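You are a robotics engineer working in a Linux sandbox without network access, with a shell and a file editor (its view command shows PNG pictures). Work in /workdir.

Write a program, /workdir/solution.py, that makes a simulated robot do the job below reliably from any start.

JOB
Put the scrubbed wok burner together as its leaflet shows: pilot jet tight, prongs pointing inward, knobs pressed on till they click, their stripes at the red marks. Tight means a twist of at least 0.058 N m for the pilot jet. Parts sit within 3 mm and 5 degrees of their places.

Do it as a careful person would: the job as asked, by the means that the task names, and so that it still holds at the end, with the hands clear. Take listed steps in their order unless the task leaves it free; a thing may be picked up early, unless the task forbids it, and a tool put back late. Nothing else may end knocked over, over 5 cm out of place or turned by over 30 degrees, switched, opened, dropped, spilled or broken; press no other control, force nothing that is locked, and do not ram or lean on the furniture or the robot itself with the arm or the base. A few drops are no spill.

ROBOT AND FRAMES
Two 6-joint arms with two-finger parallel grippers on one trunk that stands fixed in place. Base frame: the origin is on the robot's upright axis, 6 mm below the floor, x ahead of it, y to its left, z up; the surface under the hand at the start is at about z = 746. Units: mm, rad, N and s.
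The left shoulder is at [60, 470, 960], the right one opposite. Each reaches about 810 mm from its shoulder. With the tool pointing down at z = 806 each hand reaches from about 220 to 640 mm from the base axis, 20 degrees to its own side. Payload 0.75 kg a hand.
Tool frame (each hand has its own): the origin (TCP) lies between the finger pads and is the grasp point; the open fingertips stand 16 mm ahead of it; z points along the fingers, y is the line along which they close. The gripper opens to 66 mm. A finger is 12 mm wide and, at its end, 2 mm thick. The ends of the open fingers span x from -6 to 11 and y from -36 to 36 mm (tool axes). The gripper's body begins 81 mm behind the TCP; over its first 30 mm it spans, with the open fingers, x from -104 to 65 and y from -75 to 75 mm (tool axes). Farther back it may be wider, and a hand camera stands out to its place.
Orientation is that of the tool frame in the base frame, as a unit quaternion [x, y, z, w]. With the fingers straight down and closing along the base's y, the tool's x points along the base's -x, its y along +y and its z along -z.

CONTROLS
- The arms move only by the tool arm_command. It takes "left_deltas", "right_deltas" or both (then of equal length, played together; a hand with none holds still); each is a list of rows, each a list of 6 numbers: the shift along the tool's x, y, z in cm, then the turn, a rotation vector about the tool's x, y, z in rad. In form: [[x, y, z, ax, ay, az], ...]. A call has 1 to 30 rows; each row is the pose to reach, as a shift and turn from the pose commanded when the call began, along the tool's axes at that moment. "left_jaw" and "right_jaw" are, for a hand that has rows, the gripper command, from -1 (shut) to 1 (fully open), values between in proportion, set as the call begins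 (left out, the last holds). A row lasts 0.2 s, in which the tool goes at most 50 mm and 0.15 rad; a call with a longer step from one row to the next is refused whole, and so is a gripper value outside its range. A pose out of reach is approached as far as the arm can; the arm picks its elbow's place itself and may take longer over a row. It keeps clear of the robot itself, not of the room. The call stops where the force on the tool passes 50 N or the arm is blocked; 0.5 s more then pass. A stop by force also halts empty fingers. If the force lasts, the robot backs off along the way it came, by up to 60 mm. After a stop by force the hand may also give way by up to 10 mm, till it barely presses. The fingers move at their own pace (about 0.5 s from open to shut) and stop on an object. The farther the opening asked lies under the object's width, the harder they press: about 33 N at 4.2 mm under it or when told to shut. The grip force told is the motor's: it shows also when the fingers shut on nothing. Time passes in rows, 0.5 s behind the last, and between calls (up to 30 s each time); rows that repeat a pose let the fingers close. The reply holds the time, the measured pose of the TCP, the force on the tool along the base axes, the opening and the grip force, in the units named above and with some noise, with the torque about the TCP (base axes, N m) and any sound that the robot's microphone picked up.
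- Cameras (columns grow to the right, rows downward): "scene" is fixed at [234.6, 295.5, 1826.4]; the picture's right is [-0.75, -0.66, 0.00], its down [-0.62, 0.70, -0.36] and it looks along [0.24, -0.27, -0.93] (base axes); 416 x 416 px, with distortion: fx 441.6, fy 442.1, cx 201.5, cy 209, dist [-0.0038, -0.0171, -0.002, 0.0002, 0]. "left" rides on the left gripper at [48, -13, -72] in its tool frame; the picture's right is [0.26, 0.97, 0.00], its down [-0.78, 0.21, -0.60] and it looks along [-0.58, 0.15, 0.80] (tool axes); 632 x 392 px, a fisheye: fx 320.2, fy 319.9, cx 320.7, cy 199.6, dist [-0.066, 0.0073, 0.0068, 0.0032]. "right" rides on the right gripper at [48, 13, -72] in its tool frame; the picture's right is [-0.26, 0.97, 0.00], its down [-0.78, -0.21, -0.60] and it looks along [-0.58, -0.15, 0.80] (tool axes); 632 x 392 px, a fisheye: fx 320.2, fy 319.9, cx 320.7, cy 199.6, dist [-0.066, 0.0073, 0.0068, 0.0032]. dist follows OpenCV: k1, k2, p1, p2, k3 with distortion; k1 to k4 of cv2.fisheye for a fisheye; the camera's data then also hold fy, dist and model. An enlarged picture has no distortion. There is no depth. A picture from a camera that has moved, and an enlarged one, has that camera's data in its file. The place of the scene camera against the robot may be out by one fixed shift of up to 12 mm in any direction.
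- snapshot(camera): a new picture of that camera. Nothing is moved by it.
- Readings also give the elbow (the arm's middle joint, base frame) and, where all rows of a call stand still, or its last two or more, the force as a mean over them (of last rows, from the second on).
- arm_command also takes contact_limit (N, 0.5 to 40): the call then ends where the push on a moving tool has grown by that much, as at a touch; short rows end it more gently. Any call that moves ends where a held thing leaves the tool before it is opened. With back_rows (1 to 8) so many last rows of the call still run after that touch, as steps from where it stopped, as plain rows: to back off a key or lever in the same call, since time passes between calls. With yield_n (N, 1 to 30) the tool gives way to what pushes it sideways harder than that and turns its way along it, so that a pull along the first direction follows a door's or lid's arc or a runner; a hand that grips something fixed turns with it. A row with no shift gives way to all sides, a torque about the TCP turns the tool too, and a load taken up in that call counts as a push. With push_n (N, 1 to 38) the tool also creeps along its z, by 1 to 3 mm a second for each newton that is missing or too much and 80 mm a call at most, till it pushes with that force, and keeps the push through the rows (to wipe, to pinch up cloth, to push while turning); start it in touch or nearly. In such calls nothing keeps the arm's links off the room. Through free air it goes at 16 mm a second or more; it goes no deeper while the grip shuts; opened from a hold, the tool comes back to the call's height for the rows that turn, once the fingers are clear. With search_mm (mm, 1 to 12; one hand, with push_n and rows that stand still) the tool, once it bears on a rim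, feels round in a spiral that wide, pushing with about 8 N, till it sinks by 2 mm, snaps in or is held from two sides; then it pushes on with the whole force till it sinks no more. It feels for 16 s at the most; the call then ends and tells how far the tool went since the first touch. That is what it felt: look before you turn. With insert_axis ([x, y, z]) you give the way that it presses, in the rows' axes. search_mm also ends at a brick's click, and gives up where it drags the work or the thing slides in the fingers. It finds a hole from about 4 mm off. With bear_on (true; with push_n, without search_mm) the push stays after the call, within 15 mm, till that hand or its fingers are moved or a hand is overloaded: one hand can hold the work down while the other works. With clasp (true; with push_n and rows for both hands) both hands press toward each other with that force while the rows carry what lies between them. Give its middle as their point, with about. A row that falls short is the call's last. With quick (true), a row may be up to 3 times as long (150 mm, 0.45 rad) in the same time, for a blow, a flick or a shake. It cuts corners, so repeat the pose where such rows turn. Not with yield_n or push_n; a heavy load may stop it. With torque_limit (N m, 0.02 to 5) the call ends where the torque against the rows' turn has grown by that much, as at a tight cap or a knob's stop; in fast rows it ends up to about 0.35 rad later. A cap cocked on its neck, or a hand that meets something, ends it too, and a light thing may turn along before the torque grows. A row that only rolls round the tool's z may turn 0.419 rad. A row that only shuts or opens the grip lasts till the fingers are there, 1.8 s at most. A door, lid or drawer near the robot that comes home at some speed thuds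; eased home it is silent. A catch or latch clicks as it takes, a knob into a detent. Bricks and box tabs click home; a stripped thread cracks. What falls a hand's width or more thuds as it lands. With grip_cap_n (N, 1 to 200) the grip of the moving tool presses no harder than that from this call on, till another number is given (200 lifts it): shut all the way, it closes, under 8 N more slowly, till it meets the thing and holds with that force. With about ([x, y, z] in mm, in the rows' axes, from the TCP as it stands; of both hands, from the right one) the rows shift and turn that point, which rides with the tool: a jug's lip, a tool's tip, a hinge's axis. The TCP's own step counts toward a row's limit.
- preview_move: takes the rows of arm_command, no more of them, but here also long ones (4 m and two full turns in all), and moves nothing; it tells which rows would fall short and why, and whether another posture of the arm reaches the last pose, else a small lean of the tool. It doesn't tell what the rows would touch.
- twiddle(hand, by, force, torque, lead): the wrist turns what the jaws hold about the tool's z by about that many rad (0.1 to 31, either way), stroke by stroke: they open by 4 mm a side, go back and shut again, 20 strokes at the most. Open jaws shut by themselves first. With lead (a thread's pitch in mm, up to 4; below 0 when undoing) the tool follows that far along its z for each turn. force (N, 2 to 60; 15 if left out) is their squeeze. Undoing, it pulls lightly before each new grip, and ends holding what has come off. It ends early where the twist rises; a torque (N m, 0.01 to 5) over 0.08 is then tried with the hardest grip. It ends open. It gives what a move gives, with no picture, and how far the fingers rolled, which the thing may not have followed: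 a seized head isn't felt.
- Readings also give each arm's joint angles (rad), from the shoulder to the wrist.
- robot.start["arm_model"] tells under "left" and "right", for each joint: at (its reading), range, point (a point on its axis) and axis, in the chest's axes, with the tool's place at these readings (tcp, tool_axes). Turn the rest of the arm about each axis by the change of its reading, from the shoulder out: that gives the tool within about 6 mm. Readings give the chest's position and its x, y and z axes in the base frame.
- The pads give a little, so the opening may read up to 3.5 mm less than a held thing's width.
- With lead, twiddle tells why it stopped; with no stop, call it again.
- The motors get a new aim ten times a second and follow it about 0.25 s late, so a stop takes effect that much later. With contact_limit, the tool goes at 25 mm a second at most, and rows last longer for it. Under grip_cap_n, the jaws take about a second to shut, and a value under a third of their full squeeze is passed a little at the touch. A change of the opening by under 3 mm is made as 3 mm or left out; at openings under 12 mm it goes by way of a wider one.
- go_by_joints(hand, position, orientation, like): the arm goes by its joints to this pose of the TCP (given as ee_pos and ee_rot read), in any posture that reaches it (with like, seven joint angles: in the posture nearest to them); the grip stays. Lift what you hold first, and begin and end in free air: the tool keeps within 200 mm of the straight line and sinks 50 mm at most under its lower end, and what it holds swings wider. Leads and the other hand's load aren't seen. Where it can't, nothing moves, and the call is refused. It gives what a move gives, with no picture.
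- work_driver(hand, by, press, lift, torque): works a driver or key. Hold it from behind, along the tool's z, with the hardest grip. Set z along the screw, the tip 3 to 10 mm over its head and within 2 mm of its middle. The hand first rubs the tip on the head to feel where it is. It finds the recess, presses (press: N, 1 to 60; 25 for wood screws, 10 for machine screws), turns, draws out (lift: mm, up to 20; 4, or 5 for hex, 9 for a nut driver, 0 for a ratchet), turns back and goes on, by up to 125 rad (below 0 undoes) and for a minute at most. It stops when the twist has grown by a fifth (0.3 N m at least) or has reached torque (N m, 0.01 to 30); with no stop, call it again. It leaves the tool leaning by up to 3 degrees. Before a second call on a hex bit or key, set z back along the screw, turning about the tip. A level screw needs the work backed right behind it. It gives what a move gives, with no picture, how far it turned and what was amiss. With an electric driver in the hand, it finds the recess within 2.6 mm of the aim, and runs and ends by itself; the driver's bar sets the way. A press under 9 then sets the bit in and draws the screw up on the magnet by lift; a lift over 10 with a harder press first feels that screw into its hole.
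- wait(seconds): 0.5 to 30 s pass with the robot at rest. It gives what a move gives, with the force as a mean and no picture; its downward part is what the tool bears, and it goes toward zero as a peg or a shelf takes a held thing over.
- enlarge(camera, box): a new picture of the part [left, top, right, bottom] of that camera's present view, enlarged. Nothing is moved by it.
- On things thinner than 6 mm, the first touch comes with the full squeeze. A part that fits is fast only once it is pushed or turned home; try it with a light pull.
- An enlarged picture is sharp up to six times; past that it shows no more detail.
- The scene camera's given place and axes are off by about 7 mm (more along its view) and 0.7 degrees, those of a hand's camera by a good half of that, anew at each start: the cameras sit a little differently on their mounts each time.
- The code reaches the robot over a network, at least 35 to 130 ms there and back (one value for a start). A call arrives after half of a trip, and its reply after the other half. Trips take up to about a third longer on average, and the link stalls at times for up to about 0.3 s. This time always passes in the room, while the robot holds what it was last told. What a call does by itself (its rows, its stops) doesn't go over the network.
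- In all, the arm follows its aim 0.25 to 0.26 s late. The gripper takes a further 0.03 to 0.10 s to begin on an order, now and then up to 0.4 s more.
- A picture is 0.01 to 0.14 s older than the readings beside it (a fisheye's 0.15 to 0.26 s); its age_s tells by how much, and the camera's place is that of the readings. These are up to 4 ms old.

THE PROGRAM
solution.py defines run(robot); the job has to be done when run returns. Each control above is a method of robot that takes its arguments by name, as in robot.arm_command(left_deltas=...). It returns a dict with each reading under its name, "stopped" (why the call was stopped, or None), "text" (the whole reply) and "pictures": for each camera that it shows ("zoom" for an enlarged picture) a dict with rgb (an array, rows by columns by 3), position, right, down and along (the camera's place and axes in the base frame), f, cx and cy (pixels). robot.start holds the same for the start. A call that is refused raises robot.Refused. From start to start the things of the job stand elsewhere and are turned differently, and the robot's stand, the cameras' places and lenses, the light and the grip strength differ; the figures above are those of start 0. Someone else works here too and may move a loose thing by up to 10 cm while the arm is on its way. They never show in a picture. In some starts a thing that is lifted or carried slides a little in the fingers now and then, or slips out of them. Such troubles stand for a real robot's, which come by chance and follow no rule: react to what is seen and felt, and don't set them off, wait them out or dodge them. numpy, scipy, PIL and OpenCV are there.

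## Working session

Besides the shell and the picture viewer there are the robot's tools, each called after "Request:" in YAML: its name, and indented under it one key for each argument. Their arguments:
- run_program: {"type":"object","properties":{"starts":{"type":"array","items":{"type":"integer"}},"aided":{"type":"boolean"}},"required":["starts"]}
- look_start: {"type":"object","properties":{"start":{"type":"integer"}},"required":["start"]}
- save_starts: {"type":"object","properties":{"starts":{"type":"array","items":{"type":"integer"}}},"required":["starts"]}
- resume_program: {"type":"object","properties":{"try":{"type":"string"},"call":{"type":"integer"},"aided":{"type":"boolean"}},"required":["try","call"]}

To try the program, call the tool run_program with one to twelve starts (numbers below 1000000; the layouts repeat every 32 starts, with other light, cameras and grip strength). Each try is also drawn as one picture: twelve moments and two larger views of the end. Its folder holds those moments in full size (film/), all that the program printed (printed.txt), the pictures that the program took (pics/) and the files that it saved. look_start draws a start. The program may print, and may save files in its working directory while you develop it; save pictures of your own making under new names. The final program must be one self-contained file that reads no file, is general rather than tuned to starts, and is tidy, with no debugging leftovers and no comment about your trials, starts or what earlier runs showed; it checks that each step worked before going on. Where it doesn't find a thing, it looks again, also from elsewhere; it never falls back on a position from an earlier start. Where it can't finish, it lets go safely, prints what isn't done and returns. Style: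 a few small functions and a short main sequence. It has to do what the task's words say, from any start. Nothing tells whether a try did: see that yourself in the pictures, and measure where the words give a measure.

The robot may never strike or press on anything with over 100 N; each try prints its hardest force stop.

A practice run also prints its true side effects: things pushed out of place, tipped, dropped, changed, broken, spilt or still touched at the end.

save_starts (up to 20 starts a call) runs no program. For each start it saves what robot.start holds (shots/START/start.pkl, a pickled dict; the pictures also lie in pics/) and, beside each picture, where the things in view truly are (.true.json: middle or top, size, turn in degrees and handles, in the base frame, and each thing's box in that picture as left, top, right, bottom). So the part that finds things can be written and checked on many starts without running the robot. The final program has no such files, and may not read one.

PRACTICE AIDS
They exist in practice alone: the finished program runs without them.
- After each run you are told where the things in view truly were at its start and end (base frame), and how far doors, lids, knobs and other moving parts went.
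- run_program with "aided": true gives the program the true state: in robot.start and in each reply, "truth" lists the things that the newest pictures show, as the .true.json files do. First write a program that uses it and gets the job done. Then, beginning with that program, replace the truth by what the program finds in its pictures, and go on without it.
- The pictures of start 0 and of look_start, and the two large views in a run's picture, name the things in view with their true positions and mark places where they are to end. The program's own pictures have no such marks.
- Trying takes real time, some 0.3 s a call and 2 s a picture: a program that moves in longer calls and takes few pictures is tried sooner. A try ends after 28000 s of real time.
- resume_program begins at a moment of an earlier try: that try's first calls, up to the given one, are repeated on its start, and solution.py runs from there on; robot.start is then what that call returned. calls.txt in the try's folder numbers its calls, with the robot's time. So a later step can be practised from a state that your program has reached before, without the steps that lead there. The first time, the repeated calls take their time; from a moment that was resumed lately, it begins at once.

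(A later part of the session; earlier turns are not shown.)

```bash
cd /workdir && cat src/6see.py src/7plan.py
```

```text
# ---------------------------------------------------------------- finding things

def lock(pictures, things, others, sigma, reaches):
    """Corrects the pose of a camera's pictures by things whose places are known; returns the score."""
    M, score, _ = fit(pictures, things, others, sigma=sigma, reaches=reaches)
    for picture in pictures:
        picture.pose = inv(M) @ picture.pose
    return score


def lock_roughly(picture, yaws, reach):
    """Finds the burner in a picture whose pose is only roughly known; returns the score."""
    start, things, tries = picture.pose, [(BODY, ORIGIN), *SURROUNDINGS[:2]], []
    for yaw in yaws:
        picture.pose = turn("z", yaw * DEG) @ start
        (right, down), _ = Outline(picture, things[:2], SURROUNDINGS[1:], 150).slide(reach, 2)
        picture.pose = picture.pose @ motion(np.array([0, 0, 0, down, -right, 0]) / picture.focus[0])
        lock([picture], things, SURROUNDINGS[2:], (20, 20, 20, .08, .08, .1), (16, 12, 8, 5))
        tries.append((lock([picture], things[:1], SURROUNDINGS, (5, .02), (5, 3)), picture.pose))
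    score, picture.pose = max(tries, key=lambda t: t[0])
    return score


def spots(pictures, kind, known):
    """Rays from a camera to the patches of its pictures that look most like a kind of part, the best first."""
    (tone, inner, outer, height), eye = kind.spot, pictures[0].pose[:3, 3]
    x, y = np.meshgrid(np.arange(-420, 280, 2), np.arange(-600, 376, 2), indexing="ij")
    points, match = np.stack([x, y, np.full(x.shape, BOARD_TOP + height)], 2), np.zeros(x.shape)
    r = norm(np.mgrid[-outer - 10:outer + 11:2, -outer - 10:outer + 11:2], axis=0)
    on, around = (r >= inner) & (r <= outer), (r > inner - 10) & (r < outer + 10) & ((r < inner - 2) | (r > outer + 2))
    for picture in pictures:
        pixels = picture.project(points)
        contrast = cv2.filter2D(cv2.remap(picture.tone(tone), pixels.astype("f4"), None, cv2.INTER_LINEAR), -1,
                                on / on.sum() - around / around.sum())
        match = np.maximum(match, contrast * picture.holds(pixels, 15))
    peaks = (match == cv2.dilate(match, np.ones((19, 19)))) & (match > .1) & ((x < 160) | (abs(y) > 230))
    rays = unit(points[peaks] + [0, 0, min(kind.shape.middle[2] - height, 0)] - eye)
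    rank = match[peaks] * np.where(np.isinf(cast(eye, rays, SURROUNDINGS[:1])[0]), 1, .6)
    rays = rays[np.argsort(-rank)]
    return rays[np.isinf(cast(eye, rays, known)[0]) & np.isinf(pictures[0].free(rays))]


def hides(picture, thing):
    """Whether a thing hides the edges that the burner's body has behind it, as it must if it is really there."""
    outline, eye = Outline(picture, [(BODY, ORIGIN)], SURROUNDINGS, 2000), picture.pose[:3, 3]
    behind = np.isfinite(cast(eye, unit(outline.points - eye), [thing])[0])
    return behind.sum() < 20 or outline.peaks(outline.points, 1)[1][behind, 0].mean() < .5


def attitudes(kind, tilts):
    """Turns of a part that cover all ways to lie at these tilts."""
    rolls = spins(1) if kind.round else spins(12)
    return [yaw @ turn("y", tilt * DEG) @ roll for tilt in tilts for yaw in spins(1 + int(15 * np.sqrt(np.sin(tilt * DEG)))) for roll in rolls]


def evidence(picture, thing, others):
    """The length of a thing's edges that a picture shows, less what would be seen by chance."""
    outline = Outline(picture, [thing], others, 5000)
    return outline.weight @ (outline.peaks(outline.points, 2)[1][:, 0] - .35) if len(outline.points) else 0


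def search(picture, kind, ray, terrain, others):
    """The score and pose of a part that lies, any way up, about where a ray meets the ground."""
    eye, shape, found = picture.pose[:3, 3], kind.shape, []
    for tilts in (kind.tilts, [t for t in range(0, 181, 30) if t not in kind.tilts]):
        tries = []
        for R in attitudes(kind, tilts):
            T = terrain.landing(shape, R, eye, ray)
            scale, outline = norm(apply(T, shape.middle) - eye) / picture.focus[0], Outline(picture, [(shape, T)], others, 60)
            if len(outline.points) > 8:
                pixels, score = outline.slide(int(13 / scale), max(1, round(.8 / scale)))
                tries.append((score, shift(*picture.pose[:3, :2] @ pixels * scale) @ T))
        for keep, reaches in ((8, (12, 7)), (3, (5, 3))):
            best, tries = sorted(tries, key=lambda t: -t[0])[:keep], []
            for _, T in best:
                T = terrain.landing(shape, T, eye, unit(apply(T, shape.middle) - eye))
                M, score, _ = fit([picture], [(shape, T)], others, sigma=(3, 3, .7, .15, .15, .15), reaches=reaches, count=200)
                tries.append((score, M @ T))
        found += [(score, T, evidence(picture, (shape, T), others) * (1 if tilts is kind.tilts else .8))
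                  for score, T in tries if hides(picture, (shape, T))]
        score, T, _ = max(found, key=lambda t: t[2], default=(0, None, 0))
        if score > .66:
            break
    return score, T


def track(picture, shape, T, spread, others, doubt):
    """The score, pose and spread of a thing in a picture, given a rough pose and the spread of that.

    doubt is the spread of the picture's own pose. A thing that shows far from where it was expected is taken to have moved."""
    middle, eye, wide = apply(T, shape.middle), picture.pose[:3, 3], spread + blur(1, .06)
    scale, sigma, tries = norm(middle - eye) / picture.focus[0], np.sqrt(np.diag(wide)), []
    reach = int(np.clip((2 * sigma[:3].max() + shape.radius * np.median(sigma[3:])) / scale, 6, 40))
    for k, start in enumerate([*np.zeros((2, 6)), *np.eye(6)[3:], *-np.eye(6)[3:]]):
        guess = about(middle, motion(1.3 * sigma * start)) @ T
        outline = Outline(picture, [(shape, guess)], others, 100)
        if len(outline.points) > 8:
            if k:
                guess = shift(*picture.pose[:3, :2] @ outline.slide(reach, 2)[0] * scale) @ guess
            guess = fit([picture], [(shape, guess)], others, sigma=wide, reaches=(min(reach, 20), min(reach, 10), 6) if k else (8, 5), count=200)[0] @ guess
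            off = twist_of(about(-middle, guess @ inv(T)))
            tries.append((evidence(picture, (shape, guess), others) - off @ np.linalg.solve(wide, off), guess))
    if not tries:
        return np.nan, T, spread
    guess, loose = max(tries, key=lambda t: t[0])[1], blur(3, .1)
    M, score, cov = fit([picture], [(shape, guess)], others, sigma=loose, reaches=(4, 3))
    seen, ray, off = inv(cov) - inv(loose), np.r_[.01 * (middle - eye), 0, 0, 0], twist_of(about(-middle, M @ guess @ inv(T)))
    seen = np.linalg.solve(4 * np.eye(6) + seen @ (doubt + np.outer(ray, ray)), seen)
    surprise = off @ np.linalg.solve(np.eye(6) + seen @ spread, seen) @ off
    spread = inv(seen + inv(spread) / max(surprise / 4, 1))
    return score, about(middle, motion(spread @ seen @ off)) @ T, spread


# ---------------------------------------------------------------- planning

class Terrain:
    """The heights of all that stands on the table, on a grid."""
    CELL, CORNER, CELLS = 2, np.array([-500, -700]), np.array([450, 700])

    def __init__(self, things, stand):
        x, y = np.meshgrid(*[c + self.CELL * np.arange(n) for c, n in zip(self.CORNER, self.CELLS)], indexing="ij")
        deck, board = (abs(x + 25) <= 133) & (abs(y) <= 108), (abs(x + 10) <= 170) & (abs(y) <= 370)
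        leaflet, cloth = (x > 160) & (abs(y) < 240), (y > 380) & (abs(x + 30) < 140)
        platform = (x - stand[0, 3]) * stand[0, 0] + (y - stand[1, 3]) * stand[1, 0] < 195
        self.exact = np.select([deck, board, leaflet, cloth, platform],
                               [0, BOARD_TOP, 4 * (x - 170), np.minimum(.6 * (y - 445), 100), stand[2, 3] + 850], TABLE_TOP)
        for shape, T in [(BODY, ORIGIN), (BOARD, ORIGIN), *things]:
            points = apply(T, shape.cloud(1.7))
            np.maximum.at(self.exact, self.cells(points), points[:, 2])
        self.near, self.wide = [cv2.dilate(self.exact, cv2.getStructuringElement(cv2.MORPH_ELLIPSE, (n, n))) for n in (3, 11)]
        self.firm = cv2.erode(np.where(leaflet | cloth, TABLE_TOP, self.exact), np.ones((5, 5)))

    def cells(self, points):
        index = np.clip(np.rint((points[..., :2] - self.CORNER) / self.CELL), 0, self.CELLS - 1).astype(int)
        return index[..., 0], index[..., 1]

    def gap(self, poses, points, heights):
        """How far the points, carried to each of the poses, stay above the heights."""
        p = points @ np.swapaxes(poses[..., :3, :3], -1, -2) + poses[..., None, :3, 3]
        return (p[..., 2] - heights[self.cells(p)]).min(-1)

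    def landing(self, shape, R, eye, ray):
        """The pose of a shape, turned by R, that has come down along a ray with its middle until it rests."""
        centred, height = shift(*-apply(R, shape.middle)) @ R, BOARD_TOP + 20
        for _ in range(3):
            height -= self.gap(shift(*eye + ray * (height - eye[2]) / ray[2]) @ centred, shape.cloud(5), self.firm)
        return shift(*eye + ray * (height - eye[2]) / ray[2]) @ centred

    def crowding(self, poses, opening):
        """How closely tool poses pass the things around them: infinite where they would touch."""
        tips, rest = fingertips(opening).cloud(5), np.r_[knuckles(opening).cloud(12), PALM.cloud(16)]
        near = np.minimum(self.gap(poses, tips, self.near), self.gap(poses, rest, self.near) - 4)
        wide = np.minimum(self.gap(poses, tips, self.wide), self.gap(poses, rest, self.wide) - 14)
        return np.where(near > 0, np.clip(-wide / 5, 0, 2), np.inf)

    def headroom(self, T, points, margin):
        """How far a pose has to rise for the points that it carries to pass over everything."""
        return max(0., margin - self.gap(T, points, self.wide))


def options(arms, kind, pose, terrain, seating=False):
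    """For each arm and grip, the cost of holding a part in a pose, and the tool's pose in the part's frame."""
    holds, costs, best = kind.alike[:, None] @ np.array([g["pose"] for g in kind.grips]), [], []
    tools = pose @ holds
    slant = np.arccos(np.clip(-tools[..., 2, 2], -1, 1))
    for arm in arms:
        cost = np.maximum(strain(arm.solve(tools)), strain(arm.solve(shift(z=35) @ tools)))
        cost += 3 * slant ** 2 - tools[..., 2, 0] + [g["penalty"] / 2 for g in kind.grips]
        cost[slant > 72 * DEG] = np.inf
        for k, grip in enumerate(kind.grips):
            cost[np.argsort(cost[:, k])[14:], k] = np.inf
            left = np.isfinite(cost[:, k])
            if left.any():
                cost[left, k] += terrain.crowding(tools[left, k], min(grip["width"] + 6, 66) if seating else grip["opening"])
        costs.append(cost.min(0))
        best.append(holds[cost.argmin(0), np.arange(len(kind.grips))])
    return np.concatenate(costs), np.concatenate(best)


def stands(kind, terrain):
    """Free places to set a part down for a new grip: the pose to let go in, and the pose in which it then rests."""
    if kind is PRONG:
        return [(T @ R, T @ R) for T in SOCKETS for R in spins(2) if terrain.gap(T, np.array([[0, 0, 20]]), terrain.near) > 0]
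    turns = [(R, R) for R in spins(1 if kind.round else 8)]
    if kind is JET:
        turns += [(R, R) for R in spins(8) @ turn("y", np.pi / 2)]
    if kind is KNOB:
        turns += [(R @ turn("x", lean * DEG), R) for R in spins(8) for lean in (35, -35)]
    places = [shift(-260, y, TABLE_TOP) for y in range(-240, 161, 80)]
    clear = lathe([(r, 1) for r in np.arange(0, kind.shape.radius + 5, 10)]).reshape(-1, 3)
    return [tuple(T @ shift(z=-apply(R, kind.shape.cloud(5))[:, 2].min()) @ R for R in pair)
            for T in places if terrain.gap(T, clear, terrain.wide) > 0 for pair in turns]


class Move:
    """One arm's taking a part and setting it down at a goal."""
    DETOUR = 3

    def __init__(self, arms, part, goal, taking, giving, later):
        k = np.argmin(taking[0] + giving[0])
        self.arm, self.other = arms if k < len(part.kind.grips) else arms[::-1]
        self.part, self.grip, self.cost, self.last = part, part.kind.grips[k % len(part.kind.grips)], taking[0][k] + giving[0][k] + later, not later
        self.hold, self.start, self.goal = taking[1][k], part.pose, goal @ giving[1][k] @ inv(taking[1][k])

    def foot(self):
        """Where the middle of the part's foot is in the tool's frame."""
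        return inv(self.hold)[:3, 3]

    def over(self, height, inward=0, aside=0):
        """The tool's pose with the part over its goal, and off it toward the shoulder or to the side."""
        x, y = unit((self.arm.base - self.goal)[:2, 3])
        return shift(inward * x - aside * y, inward * y + aside * x, height) @ self.goal @ self.hold


def plan(bench, part, seat):
    """The first move of the best way to bring a part to its seat, by way of up to two stands."""
    arms, kind, terrain = bench.arms, part.kind, bench.terrain(part)
    around = Terrain([t for t in bench.things(part) if norm(t[1][:2, 3]) > 5], bench.stand) if kind is RING else terrain
    taking, seating = options(arms, kind, part.pose, terrain), options(arms, kind, shift(z=kind.drop) @ seat, around, True)
    moves, detour = [Move(arms, part, seat, taking, seating, 0)], Move.DETOUR * (2 if kind is PRONG else 1)
    if moves[0].cost > taking[0].min() + seating[0].min() + detour:
        places = stands(kind, terrain)
        giving = [options(arms, kind, put, terrain) for put, _ in places]
        retaking = np.array([g[0] if np.allclose(put, rest) else options(arms, kind, rest, terrain)[0] + 3 for g, (put, rest) in zip(giving, places)])
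        if places:
            later = (retaking + seating[0]).min(1) + detour
            later = np.minimum(later, ((retaking[:, None] + np.array([g[0] for g in giving])).min(2) + later).min(1) + detour)
            moves += [Move(arms, part, put, taking, g, cost) for (put, _), g, cost in zip(places, giving, later)]
    return min(moves, key=lambda move: move.cost)


def strokes(bench, part, seat):
    """The arm, and its tool's poses, that give the pilot jet a quarter turn most easily."""
    terrain, found = bench.terrain(part), []
    for arm, grip in product(bench.arms, grips((0, 0, 17), 0, 9, 14, 30, 55)):
        tools = seat @ spins(24)[::-1] @ grip["pose"]
        cost = strain(arm.solve(tools)) + terrain.crowding(tools, 30) + 3 * np.arccos(-tools[0, 2, 2]) ** 2
        found += [(np.roll(cost, -k)[:7].max(), arm, np.roll(tools, -k, 0)[:7]) for k in range(24)]
    return min(found, key=lambda f: f[0])[1:]
```

```bash
cd /workdir && cat src/8bench.py src/9act.py
```

```text
# ---------------------------------------------------------------- the workplace

class Part:
    def __init__(self, kind, pose=None):
        self.kind, self.pose, self.spread, self.seat = kind, pose, blur(1, .02), None

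    def middle(self):
        return apply(self.pose, self.kind.shape.middle)


def viewpoint(arm, point, swing, tilt, roll, distance):
    """A tool pose from which the camera sees a point between the fingertips, or the nearest that the arm reaches."""
    away = unit((point - arm.base[:3, 3]) * [1, 1, 0])
    R = turn("z", np.arctan2(away[1], away[0]) + swing * DEG) @ turn("y", np.pi - tilt * DEG) @ turn("z", roll * DEG)
    T = shift(*point) @ R @ shift(*-arm.mount[:3, 3] - distance * unit(arm.PAD - arm.mount[:3, 3]))
    while arm.solve(T)[2] < .55 and (T[:3, 3] - arm.base[:3, 3]) @ away > 300:
        T = shift(*-10 * away) @ T
    return T


class Bench:
    """The robot's arms and cameras, and what is known of the parts."""
    LOOKOUTS = np.array([(-60, -280, -40), (-200, -40, -40), (-30, 260, -40), (40, 0, -20)])

    def __init__(self, robot):
        self.arms = []
        self.arms += [Arm(robot, name, self.arms) for name in ("left", "right")]
        self.scene = Camera(robot, "scene", self.arms)
        self.parts = [Part(PRONG, T) for T in HOLDERS] + [Part(kind) for kind in (GUARD, RING, FLAME, KNOB, KNOB, CROWN, INNER, JET)]

    def things(self, without=None):
        return [(p.kind.shape, p.pose) for p in self.parts if p is not without and p.pose is not None]

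    def terrain(self, without=None):
        return Terrain(self.things(without), self.stand)

    def backdrop(self, without=None):
        return [(BODY, ORIGIN), *SURROUNDINGS, *self.things(without)]

    def find_burner(self):
        self.scene.mount = shift(-580, -10, -800) @ self.scene.lens.given
        picture = self.scene.zoom(np.zeros(3), 420)
        lock_roughly(picture, range(-16, 17, 4), 110)
        self.scene.mount = picture.pose
        pictures = [self.scene.zoom(np.array([-25, 0, 0]), 160), *[self.scene.zoom(p, 240) for p in self.LOOKOUTS[[0, 2]]]]
        if lock(pictures, [(BODY, ORIGIN), (BOARD, ORIGIN)], SURROUNDINGS[::2], (10, .03), (8, 5, 3)) < .3:
            raise Mishap("the burner is not to be seen")
        self.scene.mount = pictures[0].pose
        leaning = self.scene.mount @ inv(self.scene.lens.given)
        self.stand = turn("z", twist_of(leaning)[5]) @ shift(*-inv(leaning)[:3, 3])
        self.restand(ORIGIN)

    def find(self, part, camera, views):
        """Searches some pictures of a camera for a part; tells whether it was found."""
        kind, terrain = part.kind, self.terrain(part)
        for ray in spots(views, kind, self.things(part))[:6]:
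            T = terrain.landing(kind.shape, turn("y", kind.tilts[0] * DEG), camera.eye()[:3, 3], ray)
            picture = camera.zoom(apply(T, kind.shape.middle), 2.5 * kind.shape.radius)
            score, T = search(picture, kind, ray, terrain, self.backdrop(part))
            if score > .5:
                part.pose, part.spread = T, blur((4, 4, 2), .1)
                return True
        return False

    def survey(self):
        """Finds every part whose place is not known: with the scene camera, and else with the hands' cameras."""
        for arm in self.arms:
            self.park(arm, 1.2)
        views = [self.scene.zoom(point, 300) for point in self.LOOKOUTS]
        lost = [part for part in self.parts if part.pose is None and not self.find(part, self.scene, views)]
        for point, arm in zip(self.LOOKOUTS, [self.arms[k] for k in (1, 1, 0, 0)]):
            if lost:
                self.travel(arm, viewpoint(arm, point, 0, 0, 0, 350))
                views = [arm.snapshot()]
                lost = [part for part in lost if not self.find(part, arm, views)]
                self.park(arm)

    def calibrate(self, arm):
        """Finds how an arm's camera sits, by its fingers, and how its joints' readings err, by views of the burner."""
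        views = []
        for swing, tilt, roll in ((0, 15, 0), (40, 10, 0), (-30, 20, 60), (-25, 35, 110), (0, 25, -70)):
            arm.follow(arm.solve(viewpoint(arm, np.array([-25, 0, 0]), swing * arm.side, tilt, roll * arm.side, 270)), pace=45, rest=2)
            views.append((arm.angles, arm.snapshot(), arm.zoom(np.array([-25, 0, 0]), 160)))
        pictures = [picture for view in views for picture in view[1:]]
        for picture in pictures:
            picture.pose, picture.masks = arm.mount, [(knuckles(66), inv(arm.mount))]
        M, score, _ = fit(pictures, [(fingertips(66), ORIGIN)], (), arm.mount[:3, 3], (4, .005), (40, 30, 20, 10, 5, 3))
        arm.mount = arm.bracket = inv(M) @ arm.mount
        for angles, whole, close in views:
            whole.pose = arm.pose(angles) @ arm.mount
            whole.masks = close.masks = [(shape, inv(arm.mount)) for shape, _ in arm.shapes()]
            lock_roughly(whole, (0,) if len(arm.sightings) > 2 else range(-8, 9, 4), 16 if len(arm.sightings) > 2 else 70)
            close.pose = whole.pose
            if lock([whole, close], [(BODY, ORIGIN)], self.backdrop()[1:], (5, .02), (5, 3)) > .5:
                arm.calibrate(angles, whole.pose, np.array([-25, 0, 0]), blur(.2, .002))
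        if score < .4 or len(arm.sightings) < 3:
            raise Mishap(f"the {arm.name} arm cannot be calibrated")

    def view(self, arm, part):
        """A picture of a part and the spread of its pose. Where the burner shows, it corrects that pose, and the robot's if it has slid."""
        picture, middle, doubt = arm.look(part.middle()), part.middle(), blur(.7, .004)
        if norm(middle[:2]) < 160:
            masks, picture.masks = picture.masks, [*picture.masks, (part.kind.shape, inv(picture.pose) @ part.pose)]
            M, score, cov = fit([picture], [(BODY, ORIGIN)], self.backdrop(part)[1:], middle, blur((2, 2, 1), (.005, .005, .012)), (16, 10, 5, 3))
            picture.masks, off = masks, twist_of(about(-middle, inv(M)))
            if score > .45:
                picture.pose, doubt = inv(M) @ picture.pose, cov
                self.restand(about(middle, motion(off * (abs(off) > [1, 1, np.inf, np.inf, np.inf, .01]))))
        return picture, doubt

    def restand(self, M):
        """Moves the robot against the burner."""
        self.stand, self.scene.mount = M @ self.stand, M @ self.scene.mount
        for arm in self.arms:
            arm.base = self.stand @ arm.shoulder

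    def observe(self, arm, part):
        """Updates a part's pose from a picture of an arm's camera; returns the score, NaN where the part is hidden."""
        picture, doubt = self.view(arm, part)
        score, T, spread = track(picture, part.kind.shape, part.pose, part.spread, self.backdrop(part), doubt + blur(.15, .004))
        if score > .35:
            part.pose, part.spread = T, spread
        return score

    def travel(self, arm, goal, carried=None, opening=None):
        """Swings an arm to a pose, raised at the shoulder as far as it needs to pass over everything."""
        points, terrain, other = hand_cloud(66), self.terrain(carried), self.other(arm)
        if carried:
            points = np.r_[points, apply(inv(arm.pose()) @ carried.pose, carried.kind.shape.cloud(8))]
        a, b = arm.angles, np.clip(arm.solve(goal), LOWEST - .06, HIGHEST + .02)
        first = np.where(np.arange(6) == 1, np.minimum(a, b), a) if overloaded(b, arm.load) else a
        for lift in np.arange(0, .6, .02)[:, None] * np.eye(6)[1]:
            if terrain.gap(arm.pose(np.linspace(first, b, 40) - lift), points, np.maximum(terrain.wide, 0)).min() > 20:
                break
        if cdist(np.concatenate([arm.bulk(q) for q in (*np.linspace(first, b, 12)[1:] - lift, b)]), other.bulk(other.angles)).min() < 50 and not other.load:
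            self.park(other)
        arm.follow(first - lift, b - lift, pace=26 if carried else 45, opening=opening, rest=0)
        arm.follow(b, pace=22)

    def other(self, arm):
        return self.arms[arm is self.arms[0]]

    def park(self, arm, swing=.1):
        q = np.array([arm.side * swing, -.35, 2.05, 0, 1.44, 0])
        if abs(arm.angles - q).max() > .1:
            self.travel(arm, arm.pose(q), opening=66)

    def watch(self, arm, part):
        """Takes an arm's camera to where it sees a part well, across the line along which its place is least known."""
        other, terrain, point, views = self.other(arm), self.terrain(), part.middle(), []
        doubt, here = part.spread[:3, :3] / np.trace(part.spread[:3, :3]), arm.pose()
        rival = np.concatenate([other.bulk(other.angles) - [0, 0, z] for z in (0, 40)])
        poses = [viewpoint(arm, point, swing, tilt, 0, distance + part.kind.shape.radius / 2)
                 for swing, tilt, distance in product((-50, -25, 0, 25, 50), (0, 15, 30), (200, 260, 330))]
        for T in [here, *poses]:
            q, eye = arm.solve(T), T @ arm.mount
            if terrain.gap(T, hand_cloud(66), terrain.wide) > 20 and (not other.load or cdist(rival, arm.bulk(q)).min() > 65):
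                arm.lens.pose = eye
                arm.lens.masks = [(s, inv(eye) @ P) for s, P in other.shapes()] + [(s, inv(arm.mount)) for s, _ in arm.shapes()]
                ray, far = unit(point - eye[:3, 3]), norm(point - eye[:3, 3])
                shown = Outline(arm.lens, [(part.kind.shape, part.pose)], self.backdrop(part)).weight.sum() * far
                views.append((strain(q) / 3 + max(far, 200) / 250 + 2 * ray @ doubt @ ray - 3 * np.log(shown + 1) - .4 * (T is here), T))
        if not views:
            raise Mishap(f"no clear view of the {part.kind.name}")
        best = min(views, key=lambda view: view[0])[1]
        if best is not here:
            self.travel(arm, best, opening=66)


# ---------------------------------------------------------------- handling a part

def hover(bench, tool, opening, move=None):
    """The pose over a tool pose at which the hand, and what it carries in a move, is above the things around."""
    points = hand_cloud(opening)
    if move:
        points = np.r_[points, apply(inv(move.hold), move.part.kind.shape.cloud(5))]
    return shift(z=bench.terrain(move and move.part).headroom(tool, points, 12)) @ tool


def misfit(part, seat):
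    """How far a part is beside and above a seat (mm), and how much it is tilted and turned (degrees)."""
    T = inv(seat) @ part.pose
    return np.array([norm(T[:2, 3]), T[2, 3], np.arccos(min(T[2, 2], 1)) / DEG, 0 if part.kind.round else abs(np.arctan2(T[1, 0], T[0, 0])) / DEG])


def gauge(bench, move, spread, helped=False):
    """Measures how a part sits in the hand, with the other hand's camera as well if the own one is not enough."""
    part = move.part
    part.pose, part.spread = move.arm.pose() @ inv(move.hold), spread
    seen = move.arm.opening > .5 and bench.observe(move.arm, part) > .35
    if move.arm.opening > .5 and (helped or not seen):
        part.spread = part.spread if seen else blur(5, .25)
        bench.watch(move.other, part)
        seen |= bench.observe(move.other, part) > .35
    if not seen:
        raise Mishap(f"the {part.kind.name} has slipped")
    move.hold = inv(part.pose) @ move.arm.pose()


def lift(bench, move):
    """Raises a part over its neighbours; while it is too heavy for the shoulder, it is drawn inward along the freest way."""
    arm, part, terrain, start = move.arm, move.part, bench.terrain(move.part), move.arm.pose()
    arm.load, inward = part.kind.weight, unit((arm.base - start)[:3, 3] * [1, 1, 0])
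    ways = [np.array([shift(*apply(turn("z", a * DEG), k * inward)) for k in range(0, 260, 20)]) for a in (0, 12, -12, 24, -24, 36, -36)]
    needed = overloaded(arm.solve(ways[0] @ start), arm.load).sum()
    way = min(ways, key=lambda w: (terrain.gap(w[:needed + 1] @ part.pose, part.kind.shape.cloud(8), terrain.exact) < -6).sum())
    for T in way[bool(needed):]:
        goal = hover(bench, shift(z=12) @ T @ start, arm.opening, move)
        arm.follow(arm.solve(goal), pace=20)
        if (goal - arm.pose())[2, 3] < 9:
            return


def pick(bench, move):
    """Grips a part and lifts it."""
    arm, part, grip = move.arm, move.part, move.grip
    bench.travel(arm, hover(bench, part.pose @ move.hold, 66), opening=66)
    part.spread += blur(1, .02)
    if bench.observe(arm, part) < .4:
        raise Mishap(f"the {part.kind.name} is no longer there")
    tool = part.pose @ move.hold
    arm.reach(hover(bench, tool, grip["opening"]), grip["opening"])
    arm.tare()
    if not arm.lower(tool) and part.kind is RING:
        arm.lower(shift(z=-8) @ tool, within=None, push=2.5)
    arm.ease()
    if (arm.pose() - tool)[2, 3] > 6:
        raise Mishap(f"the fingers do not get round the {part.kind.name}")
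    arm.jaws(0)
    if abs(arm.opening - grip["width"]) > 8 or arm.opening < .5:
        raise Mishap(f"the grip missed the {part.kind.name}")
    move.hold = inv(part.pose) @ arm.pose()
    lift(bench, move)
    gauge(bench, move, blur(2, .06))


def insert(bench, move, offset, helped):
    """Lines a held part up over its goal and lowers it; tells whether it went in."""
    arm, part, kind = move.arm, move.part, move.part.kind
    if misfit(part, move.goal)[1] < kind.depth + 6:
        arm.reach(move.over(kind.depth + 18))
    gauge(bench, move, blur(1.2, .04), helped)
    if misfit(part, move.goal)[2:].max() > 1.5:
        arm.reach(move.over(misfit(part, move.goal)[1]))
    arm.tare()
    arm.lower(move.over(kind.drop or kind.depth + 2.5, *offset), move.foot())
    if not kind.drop and arm.feel(move.goal[2, 3] + kind.depth - 5, move.foot(), 4):
        arm.lower(move.over(-3), move.foot(), within=None, push=2.5)
    arm.ease()
    gauge(bench, move, blur(1, .04), helped)
    beside, above, *skew = misfit(part, move.goal)
    if beside > 4 or above > kind.drop + kind.depth / 2:
        return False
    if max(skew) > 2 and not kind.round:
        arm.nudge(arm.solve(move.over(above)), rest=1)
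    return True


def click_on(move):
    """Presses a knob down its shaft, harder and harder, until it clicks."""
    for force in range(6, 39, 4):
        move.arm.press(move.foot(), force)
        if clicked := any(sound in str(move.arm.reply.get("heard")) for sound in ("snap", "click")):
            break
    move.arm.ease()
    return clicked


def let_go(bench, arm):
    """Opens the fingers a little and raises them clear."""
    arm.load = 0
    arm.follow(arm.angles, opening=min(arm.opening + 10, 66), rest=2)
    arm.reach(hover(bench, arm.pose(), arm.opening))


def place(bench, move):
    """Carries a part to its goal and lets go of it there."""
    arm, part, kind = move.arm, move.part, move.part.kind
    bench.travel(arm, hover(bench, move.over(0), arm.opening, move), part)
    part.pose = arm.pose() @ inv(move.hold)
    if move.last or kind is PRONG:
        offsets = (.8, 0), (.8, 0), (.8, 0), (2.3, 0), (.8, 1.5), (.8, -1.5), (-.7, 0)
        if not any(insert(bench, move, offset, k > 1) for k, offset in enumerate(offsets)):
            raise Mishap(f"the {kind.name} does not go in")
    else:
        arm.tare()
        arm.lower(move.over(-10), within=None, push=2.5)
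        arm.ease()
    if move.last and kind is KNOB and not click_on(move):
        raise Mishap("the knob does not click")
    let_go(bench, arm)
    part.pose, part.spread = move.goal, blur(1.5, .04)


def tighten(bench, part, seat):
    """Screws the pilot jet down stroke by stroke, until it has twice withstood well over the twist that is asked for."""
    arm, tools = strokes(bench, part, seat)
    bench.travel(arm, hover(bench, tools[0], 30), opening=30)
    arm.tare()
    arm.lower(tools[0])
    part.pose = shift(z=-1.5) @ seat
    for force in [10] * 14 + [200] * 3:
        pic = bench.view(arm, part)[0]
        tr = [t for t in _truth['t'] if 'jet' in t['name']][0]
        pickle.dump(dict(png=cv2.imencode('.png',pic.rgb)[1],pose=pic.pose,focus=pic.focus,centre=pic.centre,fisheye=pic.fisheye,masks=[P for _,P in pic.masks],op=[a.opening for a in bench.arms],tr=tr),open('t%04d.pkl'%_N[0],'wb'))
        path = arm.solve(tools)
        arm.follow(path[0], rest=0)
        arm.jaws(0, grip_cap_n=force)
        arm.follow(*path[1:], pace=45)
        gripped = arm.twist
        arm.jaws(30, grip_cap_n=200)
        say("   twist %.2f/%d" % (gripped - arm.twist, tr['yaw']))
        arm.follow(*path[-2::-1], pace=45)
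    let_go(bench, arm)


# ---------------------------------------------------------------- the job

TIGHT = .058
STEPS = [(JET, STUD @ shift(z=6)), (INNER, ORIGIN), (CROWN, shift(z=32.8)), (RING, ORIGIN), (FLAME, shift(z=26)), (GUARD, ORIGIN),
         *[(PRONG, T) for T in SOCKETS], *[(KNOB, T @ shift(z=3.8)) for T in SHAFTS]]


def seated(part, seat):
    return (misfit(part, seat) < [2.8, 2.8, 3.2, 4.5]).all()


def locate(bench, part, seat):
    """Takes a close look at a part with the hand that is to take it; searches the table where it is not found."""
    for _ in range(3):
        if part.pose is not None:
            arm = plan(bench, part, seat).arm
            bench.watch(arm, part)
            part.spread = part.spread + blur((2, 2, .5), .01)
            if bench.observe(arm, part) > .45:
                return
        part.pose = None
        bench.survey()
    raise Mishap(f"the {part.kind.name} is not to be found")


def deliver(bench, part, seat):
    """Moves a part one stage toward its seat; tells whether it is then seen to be in it."""
    locate(bench, part, seat)
    if seated(part, seat):
        return True
    move = plan(bench, part, seat)
    if np.isinf(move.cost):
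        raise Mishap(f"the {part.kind.name} is out of reach")
    pick(bench, move)
    place(bench, move)
    return bench.observe(move.arm, part) > .45 and seated(part, seat)


def recover(bench):
    """Sets down what a hand still holds, and raises both clear."""
    for arm in bench.arms:
        if arm.load and arm.opening > .5:
            arm.tare()
            arm.lower(shift(z=-200) @ arm.pose(), within=10, push=2.5)
            arm.ease()
        let_go(bench, arm)


def install(bench, kind, seat):
    """Puts a part in its seat, starting over after a mishap."""
    loose = [part for part in bench.parts if part.kind is kind and part.seat is None]
    part = min(loose, key=lambda part: np.inf if part.pose is None or len(loose) == 1 else plan(bench, part, seat).cost)
    for _ in range(8):
        try:
            if deliver(bench, part, seat):
                if kind is JET:
                    tighten(bench, part, seat)
                part.seat = seat
                return
        except Mishap:
            recover(bench)
    raise Mishap(f"the {kind.name} cannot be put in")


def prepare(bench):
    for arm in bench.arms:
        arm.jump(np.array([-.6 * arm.side, 0, 1.75, 0, 1.39, 0]))
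        arm.follow(np.array([1.2 * arm.side, -.35, 2.05, 0, 1.44, 0]), pace=45, opening=66)
    bench.find_burner()
    bench.survey()
    for arm in bench.arms:
        bench.calibrate(arm)
        bench.park(arm)
```

```bash
cd /workdir && cat src/dbg.py src/full.py dev/br.sh dev/lg.sh dev/sn.py dev/util.py dev/ed.py dev/p3.py; ls runs | tail -30
```

```text
import pickle,time as _t,traceback,os
np.set_printoptions(suppress=True,linewidth=220,precision=1)
_L=open('log.txt','w');_N=[0,0];_T0=_t.time();_B=[];_truth={};_TT={}
def say(*a): print('[%d]'%_N[0],*a,file=_L,flush=True)
class _R:
    def __init__(s,r): s.r=r;s.start=r.start;s.Refused=r.Refused
    def __getattr__(s,n):
        def f(**k):
            if _t.time()-_T0>_LIM[1]: raise Cut
            t=_t.time();x=getattr(s.r,n)(**k);_N[0]+=1;_TT[n]=_TT.get(n,0)+_t.time()-t
            if n in('snapshot','enlarge'):
                if x.get('truth'): _truth['t']=x['truth']
            else:
                ex=[l for l in x['text'].split('\n') if not l.startswith(('time','left_','right_','chest','truth','stops so')) and 'joints allow' not in l]
                if ex or x['stopped']: say('!!',x['stopped'],ex)
            return x
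        return f
def _draw(pic,things,others):
    I=(255*(pic.rgb/255.)**.7).astype('u1')
    for th,ot in zip(things,others):
        o=Outline(pic,[th],ot)
        if not len(o.points): continue
        pl,st=o.peaks(o.points,3);now=pic.project(o.points)
        good=(st*np.exp(-(pl-(now*o.normal).sum(1)[:,None])**2/4.5)).max(1)
        for p,g in zip(now,good): cv2.circle(I,tuple(int(v) for v in p*16),10,(0,255,0) if g>.4 else (255,0,255),-1,cv2.LINE_AA,4)
    cv2.putText(I,str(_N[0]),(4,20),0,.7,(255,255,0),2);cv2.imwrite('o%04d.jpg'%_N[0],I[...,::-1])
def _tw(T): return twist_of(T)*[1,1,1,57.3,57.3,57.3]
_KINDS={id(k.shape):k for k in (JET,INNER,CROWN,RING,FLAME,GUARD,PRONG,KNOB)}
def _tr(kind,T):
    if 'W' not in _truth: return ''
    c=[(apply(_truth['W'],t['centre'])-apply(T,kind.shape.middle),t['tilt']) for t in _truth.get('t',[]) if t['name']==kind.name]
    return 'truth%s t%d'%min(c,key=lambda x:norm(x[0])) if c else ''
_track=track
def track(picture,shape,T,spread,others,doubt):
    r=_track(picture,shape,T,spread,others,doubt);k=_KINDS[id(shape)];m=apply(T,shape.middle)
    say('  track',k.name,'%.2f'%r[0],'moved',_tw(about(-m,r[1]@inv(T))),'sd',np.sqrt(np.diag(r[2]))*[1,1,1,57,57,57],'at',r[1][:3,3],'t%.1f'%np.degrees(np.arccos(min(1,r[1][2,2]))),_tr(k,r[1]))
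    _draw(picture,[(shape,r[1]),(BODY,ORIGIN)],[others,[(shape,r[1]),*others[1:]]])
    nm=lambda L:[(_KINDS[id(s)].name,P) for s,P in L if id(s) in _KINDS]
    pickle.dump(dict(png=cv2.imencode('.png',picture.rgb)[1],pose=picture.pose,focus=picture.focus,centre=picture.centre,fisheye=picture.fisheye,masks=[P for _,P in picture.masks],op=[a.opening for a in _B[0].arms],kind=k.name,T=T,spread=spread,others=nm(others),doubt=doubt,result=r),open('t%04d.pkl'%_N[0],'wb'))
    return r
_fit=fit
def fit(pictures,things,*a,**k):
    r=_fit(pictures,things,*a,**k)
    if things[0][0] is BODY and len(a)==4: say('  lock %.2f'%r[1],_tw(about(-a[1],r[0])),'sd',np.sqrt(np.diag(r[2]))[:3])
    return r
_search=search
def search(picture,kind,ray,terrain,others):
    r=_search(picture,kind,ray,terrain,others)
    if r[1] is None: say('  search',kind.name,'none');return r
    say('  search',kind.name,'%.2f'%r[0],r[1][:3,3],'t%.0f'%np.degrees(np.arccos(min(1,r[1][2,2]))),_tr(kind,r[1]));_draw(picture,[(kind.shape,r[1])],[others]);return r
def _wrap(owner,name,before=None,after=None):
    f=owner[name] if isinstance(owner,dict) else getattr(owner,name)
    def g(*a,**k):
        if before: say(name,*before(*a,**k))
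        n=_N[0];r=f(*a,**k)
        if after: say(' ',name,'n=%d'%(_N[0]-n),*after(r,*a,**k))
        return r
    owner.__setitem__(name,g) if isinstance(owner,dict) else setattr(owner,name,g)
def _mv(b,m,*a):
    return (m.part.kind.name,m.arm.name,'slant %.0f'%np.degrees(np.arccos(-m.hold[2,2])),'up' if m.hold[2,0]>0 else 'down','w',m.grip['width'],'op',m.arm.opening,'cost %.1f'%m.cost,'last' if m.last else 'stand',m.goal[:3,3],'time',m.arm.reply['time'],'real %.0f'%(_t.time()-_T0))
_wrap(globals(),'pick',_mv);_wrap(globals(),'place',_mv)
_wrap(Arm,'lower',None,lambda r,s,goal,point=Arm.PAD,*a,**k:(r,'F %.1f/%.1f'%(s.support,s.idle),apply(s.pose(),point)-apply(goal,point),_tw(s.pose()@inv(goal))[3:],'q',np.array2string(s.angles,precision=2)))
_wrap(Arm,'feel',None,lambda r,s,floor,point,*a,**k:(r,'F %.1f'%(s.support-s.idle),apply(s.pose(),point)))
_wrap(Arm,'press',None,lambda r,s,point,f:(f,'F',s.reply[s.name+'_wrist_force'],'%.1f'%(s.support-s.idle),apply(s.pose(),point)))
_wrap(globals(),'insert',None,lambda r,b,m,*a:(r,misfit(m.part,m.goal)))
_wrap(globals(),'seated',None,lambda r,p,seat:(r,misfit(p,seat)))
_wrap(Arm,'jaws',None,lambda r,s,o,**k:(o,s.opening,s.reply[s.name+'_grasp_force']))
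def _cal(r,b,s):
    d=np.array([_tw(A@s.pose(q)@s.mount@B) for q,A,B,_ in s.sightings]);return (s.name,len(d),'rms',np.array2string(np.sqrt((d*d).mean(0)),precision=2),s.errors[:6]*57.3,s.errors[6:12],s.errors[12:]*57.3,'mount',s.mount[:3,3])
_wrap(Bench,'calibrate',None,_cal)
_send=Arm.send;_S=[]
def _snd(s,aims,*a,**k):
    try: _send(s,aims,*a,**k)
    finally: _S.append(dict(n=_N[0],arm=s.name,aim=s.aim,q=s.angles,way=s.way,lead=s.lead(s.angles),load=s.load,t=s.reply['time'],pose=s.pose(),F=s.reply[s.name+'_wrist_force'],M=s.reply[s.name+'_ft_torque'],op=s.opening,g=s.reply[s.name+'_grasp_force'],by=[f.name for f in traceback.extract_stack()[-6:-1]]))
Arm.send=_snd
_mi=Mishap.__init__
_LIM=[3,2700]
class Cut(BaseException): pass
def _minit(s,*a):
    say('MISHAP',*a);_mi(s,*a);_LIM[0]-=1
    if _B: keep(_B[0])
    if _LIM[0]<=0: raise Cut
Mishap.__init__=_minit
_bi=Bench.__init__
def _binit(s,r): _B.append(s);_bi(s,r)
Bench.__init__=_binit
def keep(b):
    pickle.dump(dict(W=_truth.get('W'),scene=(b.scene.mount,b.scene.lens),arms=[{k:v for k,v in a.__dict__.items() if k not in('robot','hands','lens','reply')} for a in b.arms],parts=[(p.pose,p.spread,p.seat) for p in b.parts],n=_N[0]) if 0 else
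      dict(W=_truth.get('W'),scene=b.scene.mount,arms=[{k:v for k,v in a.__dict__.items() if k not in('robot','hands','lens')} for a in b.arms],parts=[(p.pose,p.spread,p.seat) for p in b.parts],n=_N[0]),open('k%04d.pkl'%_N[0],'wb'));say('KEPT')
def restore(robot,run,n):
    import glob
    d=sorted(glob.glob('/workdir/runs/%s*'%run))[0];k=pickle.load(open(d+'/k%04d.pkl'%n,'rb'));robot.start=pickle.load(open(d+'/start.pkl','rb'));pickle.dump(robot.start,open('start.pkl','wb'))
    b=Bench(robot);b.scene.mount=k['scene'];_N[0]=n
    if k['W'] is not None: _truth['W']=k['W']
    for a,x in zip(b.arms,k['arms']): a.__dict__.update(x)
    b.stand=b.arms[0].base@inv(b.arms[0].shoulder)
    for p,x in zip(b.parts,k['parts']): p.pose,p.spread,p.seat=x
    return b
def run(robot):
    t=[t for t in robot.start.get('truth',[]) if 'body' in t['name']]
    if t: t=t[0];_truth['W']=inv(shift(*t['centre'][:2],t['foot_top_z'][0]+45)@turn('z',(t['yaw']+90)*DEG)@shift(17.5))
    pickle.dump(robot.start,open('start.pkl','wb'))
    try: main(_R(robot))
    except Cut: print('CUT')
    finally: pickle.dump(_S,open('sends.pkl','wb'));print('real %.0f s'%(_t.time()-_T0),{k:round(v) for k,v in _TT.items()})
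def main(robot):
    b=Bench(robot);prepare(b);keep(b)
    for kind,seat in STEPS:
        say('STEP',kind.name);install(b,kind,seat);keep(b)
    for a in b.arms: b.park(a)
#!/bin/bash
# brief log
/workdir/dev/lg.sh $1 $2 $3 | grep -E 'STEP|\] pick|MISHAP|!!|insert n|twist|seated.*True|feel' | sed -E 's/ w [0-9]+ op [0-9.]+//; s/ n=[0-9]+//' | awk '/twist/{printf "%s ",$3;next}/STEP/{next}/feel/{printf "F%s ",$5;next}/pick/{printf "\n"}{printf "%s ",$0}END{print ""}' | cut -c1-900
#!/bin/bash
# compact log: lg.sh RUN [from] [to]
d=$(ls -d /workdir/runs/$1* | head -1)
grep -v ' lock ' $d/log.txt | awk -F'[][]' -v a=${2:-0} -v b=${3:-99999} '$2>=a && $2<=b' | sed -E 's/ sd \[[^]]*\]//; s/ +/ /g; s/\[ /[/g; s/ \]/]/g; s/ q \[.*//' | cut -c1-170
from util import *
run,a,b=sys.argv[1],int(sys.argv[2]),int(sys.argv[3])
d=sorted(glob.glob('/workdir/runs/%s*'%run))[0]
np.set_printoptions(precision=1)
for s in pickle.load(open(d+'/sends.pkl','rb')):
    if a<=s['n']<=b: print(s['n'],s['arm'][0],s['pose'][:3,3],np.array2string(s['q'][1:3],precision=3),'lag',((s['q']-s['aim'])*1000).round().astype(int),'F',s['F'],s['op'],s['g'],'/'.join(x for x in s['by'] if x not in('g','main','run','install','follow')))
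import sys,pickle,glob,time
sys.path.insert(0,'/tmp');sys.path.insert(1,'/workdir/dev')
from core import *
from ld import mont
np.set_printoptions(suppress=True,linewidth=200,precision=2)
def draw(pic,outl,scale=1,gamma=.7):
    I=(255*(pic.rgb/255.)**gamma).astype('u1')
    if scale!=1: I=cv2.resize(I,None,fx=scale,fy=scale,interpolation=cv2.INTER_CUBIC)
    for o in outl:
        if not len(o.points): continue
        pl,st=o.peaks(o.points,3);now=pic.project(o.points)
        good=(st*np.exp(-(pl-(now*o.normal).sum(1)[:,None])**2/4.5)).max(1)
        for p,g in zip(now,good): cv2.circle(I,tuple(int(v) for v in ((p+.5)*scale-.5)*16),12,(0,255,0) if g>.4 else (255,0,255),-1,cv2.LINE_AA,4)
    return I
import json
def world(s):
    t=[t for t in json.load(open(f'/workdir/shots/{s}/pics/000_scene.true.json'))['things'] if 'body' in t['name']][0]
    return inv(shift(*t['centre'][:2],t['foot_top_z'][0]+45)@turn('z',(t['yaw']+90)*DEG)@shift(17.5))
def tload(run,n):
    d=pickle.load(open(sorted(glob.glob('/workdir/runs/%s*'%run))[0]+'/t%04d.pkl'%n,'rb'))
    P=d['pose'];data=dict(rgb=cv2.imdecode(d['png'],1),position=P[:3,3],right=P[:3,0],down=P[:3,1],along=P[:3,2],f=d['focus'][0],fy=d['focus'][1],cx=d['centre'][0]+.5,cy=d['centre'][1]+.5)
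    if d['fisheye'] is not None: data.update(model='fisheye',dist=d['fisheye'])
    p=Picture(data);sh=[s for o in d['op'] for s in (fingertips(round(o)),knuckles(round(o)),PALM)];p.masks=list(zip(sh,d['masks']));return p,d
def crop(p,shape,T,scale,gamma=.5,dots=True,pad=15):
    o=Outline(p,[(shape,T)]);I=draw(p,[o] if dots else [],scale,gamma);px=p.project(apply(T,shape.quads.reshape(-1,3)))
    a,b=np.maximum(px.min(0)-pad,0).astype(int)*scale,(px.max(0)+pad).astype(int)*scale;return I[a[1]:b[1],a[0]:b[0]]
def sheet(L,fn,cols):
    H=max(i.shape[0] for i in L);W=max(i.shape[1] for i in L);L=[np.pad(i,((0,H-i.shape[0]),(0,W-i.shape[1]),(0,0))) for i in L]
    while len(L)%cols: L.append(L[0]*0)
    cv2.imwrite(fn,np.vstack([np.hstack(L[i:i+cols]) for i in range(0,len(L),cols)])[...,::-1])
import re
KINDS={k.name:k for k in (JET,INNER,CROWN,RING,FLAME,GUARD,PRONG,KNOB)}
def tracks(runs,kind,lo=.5):
    """(run,n,picture,d,true middle,true tilt)"""
    for run in runs:
        for l in open(sorted(glob.glob('/workdir/runs/%s*'%run))[0]+'/log.txt'):
            m=re.match(r'\[(\d+)\] +track %s (\S+) .*truth\[(.*)\] t(\d+)'%kind.name,l)
            if m and float(m[2])>lo:
                off=np.array(m[3].split(),float)
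                if norm(off)<9:
                    p,d=tload(run,int(m[1]));d['others']=[(BODY,ORIGIN),*SURROUNDINGS,*[(KINDS[k].shape,T) for k,T in d['others']]]
                    yield run,int(m[1]),p,d,apply(d['result'][1],kind.shape.middle)+off,int(m[4])
import os,re
os.chdir('/workdir/src')
def sub(fn,a,b,cnt=1):
    s=open(fn).read();assert a in s,(fn,a);open(fn,'w').write(s.replace(a,b,cnt))
def put(fn,name,code):
    """replace def/class `name` (first match) by code"""
    s=open(fn).read();m=re.search(r'^( *)(def|class) %s\b'%name,s,re.M);assert m,(fn,name)
    e=re.compile(r'\n+(?= {0,%d}\S)|\n*\Z'%len(m[1])).search(s,m.end())
    code=code.strip('\n')
    open(fn,'w').write(s[:m.start()]+code+s[e.start() if code else e.end():])
from p1 import *
for s in map(int,sys.argv[1:]):
    W,P=layout(s);b=Bench.__new__(Bench);b.arms=[A('L',W),A('R',W)];b.stand=W;b.parts=[Part(k,T) for k,T in P];o=[];t0=time.time()
    for kind,seat in STEPS:
        w=''
        for _ in range(4):
            m=min((plan(b,p,seat) for p in b.parts if p.kind is kind and p.seat is None),key=lambda m:m.cost)
            w+='%s%02d%s%s'%(m.arm.name,round(np.degrees(np.arccos(-m.hold[2,2]))),'u' if m.hold[2,0]>0 else 'd','.~=#'[m.grip['penalty']]);m.part.pose=m.goal
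            if m.last: m.part.seat=seat;w+='%.0f'%m.cost;break
        o.append(w)
    print('%2d'%s,' '.join(o),'%.0fs'%(time.time()-t0),flush=True)
015_start2
015_start29
015_start30
015_start9
016_start1
017_start1
018_start1
019_start1
020_start1
021_start1
022_start1
022_start5
023_start1
024_start1
025_start1
026_start1
027_start1
028_start1
029_start1
030_start1
031_start1
031_start12
031_start5
031_start7
032_start0
032_start1
032_start13
032_start21
032_start5
032_start9
```

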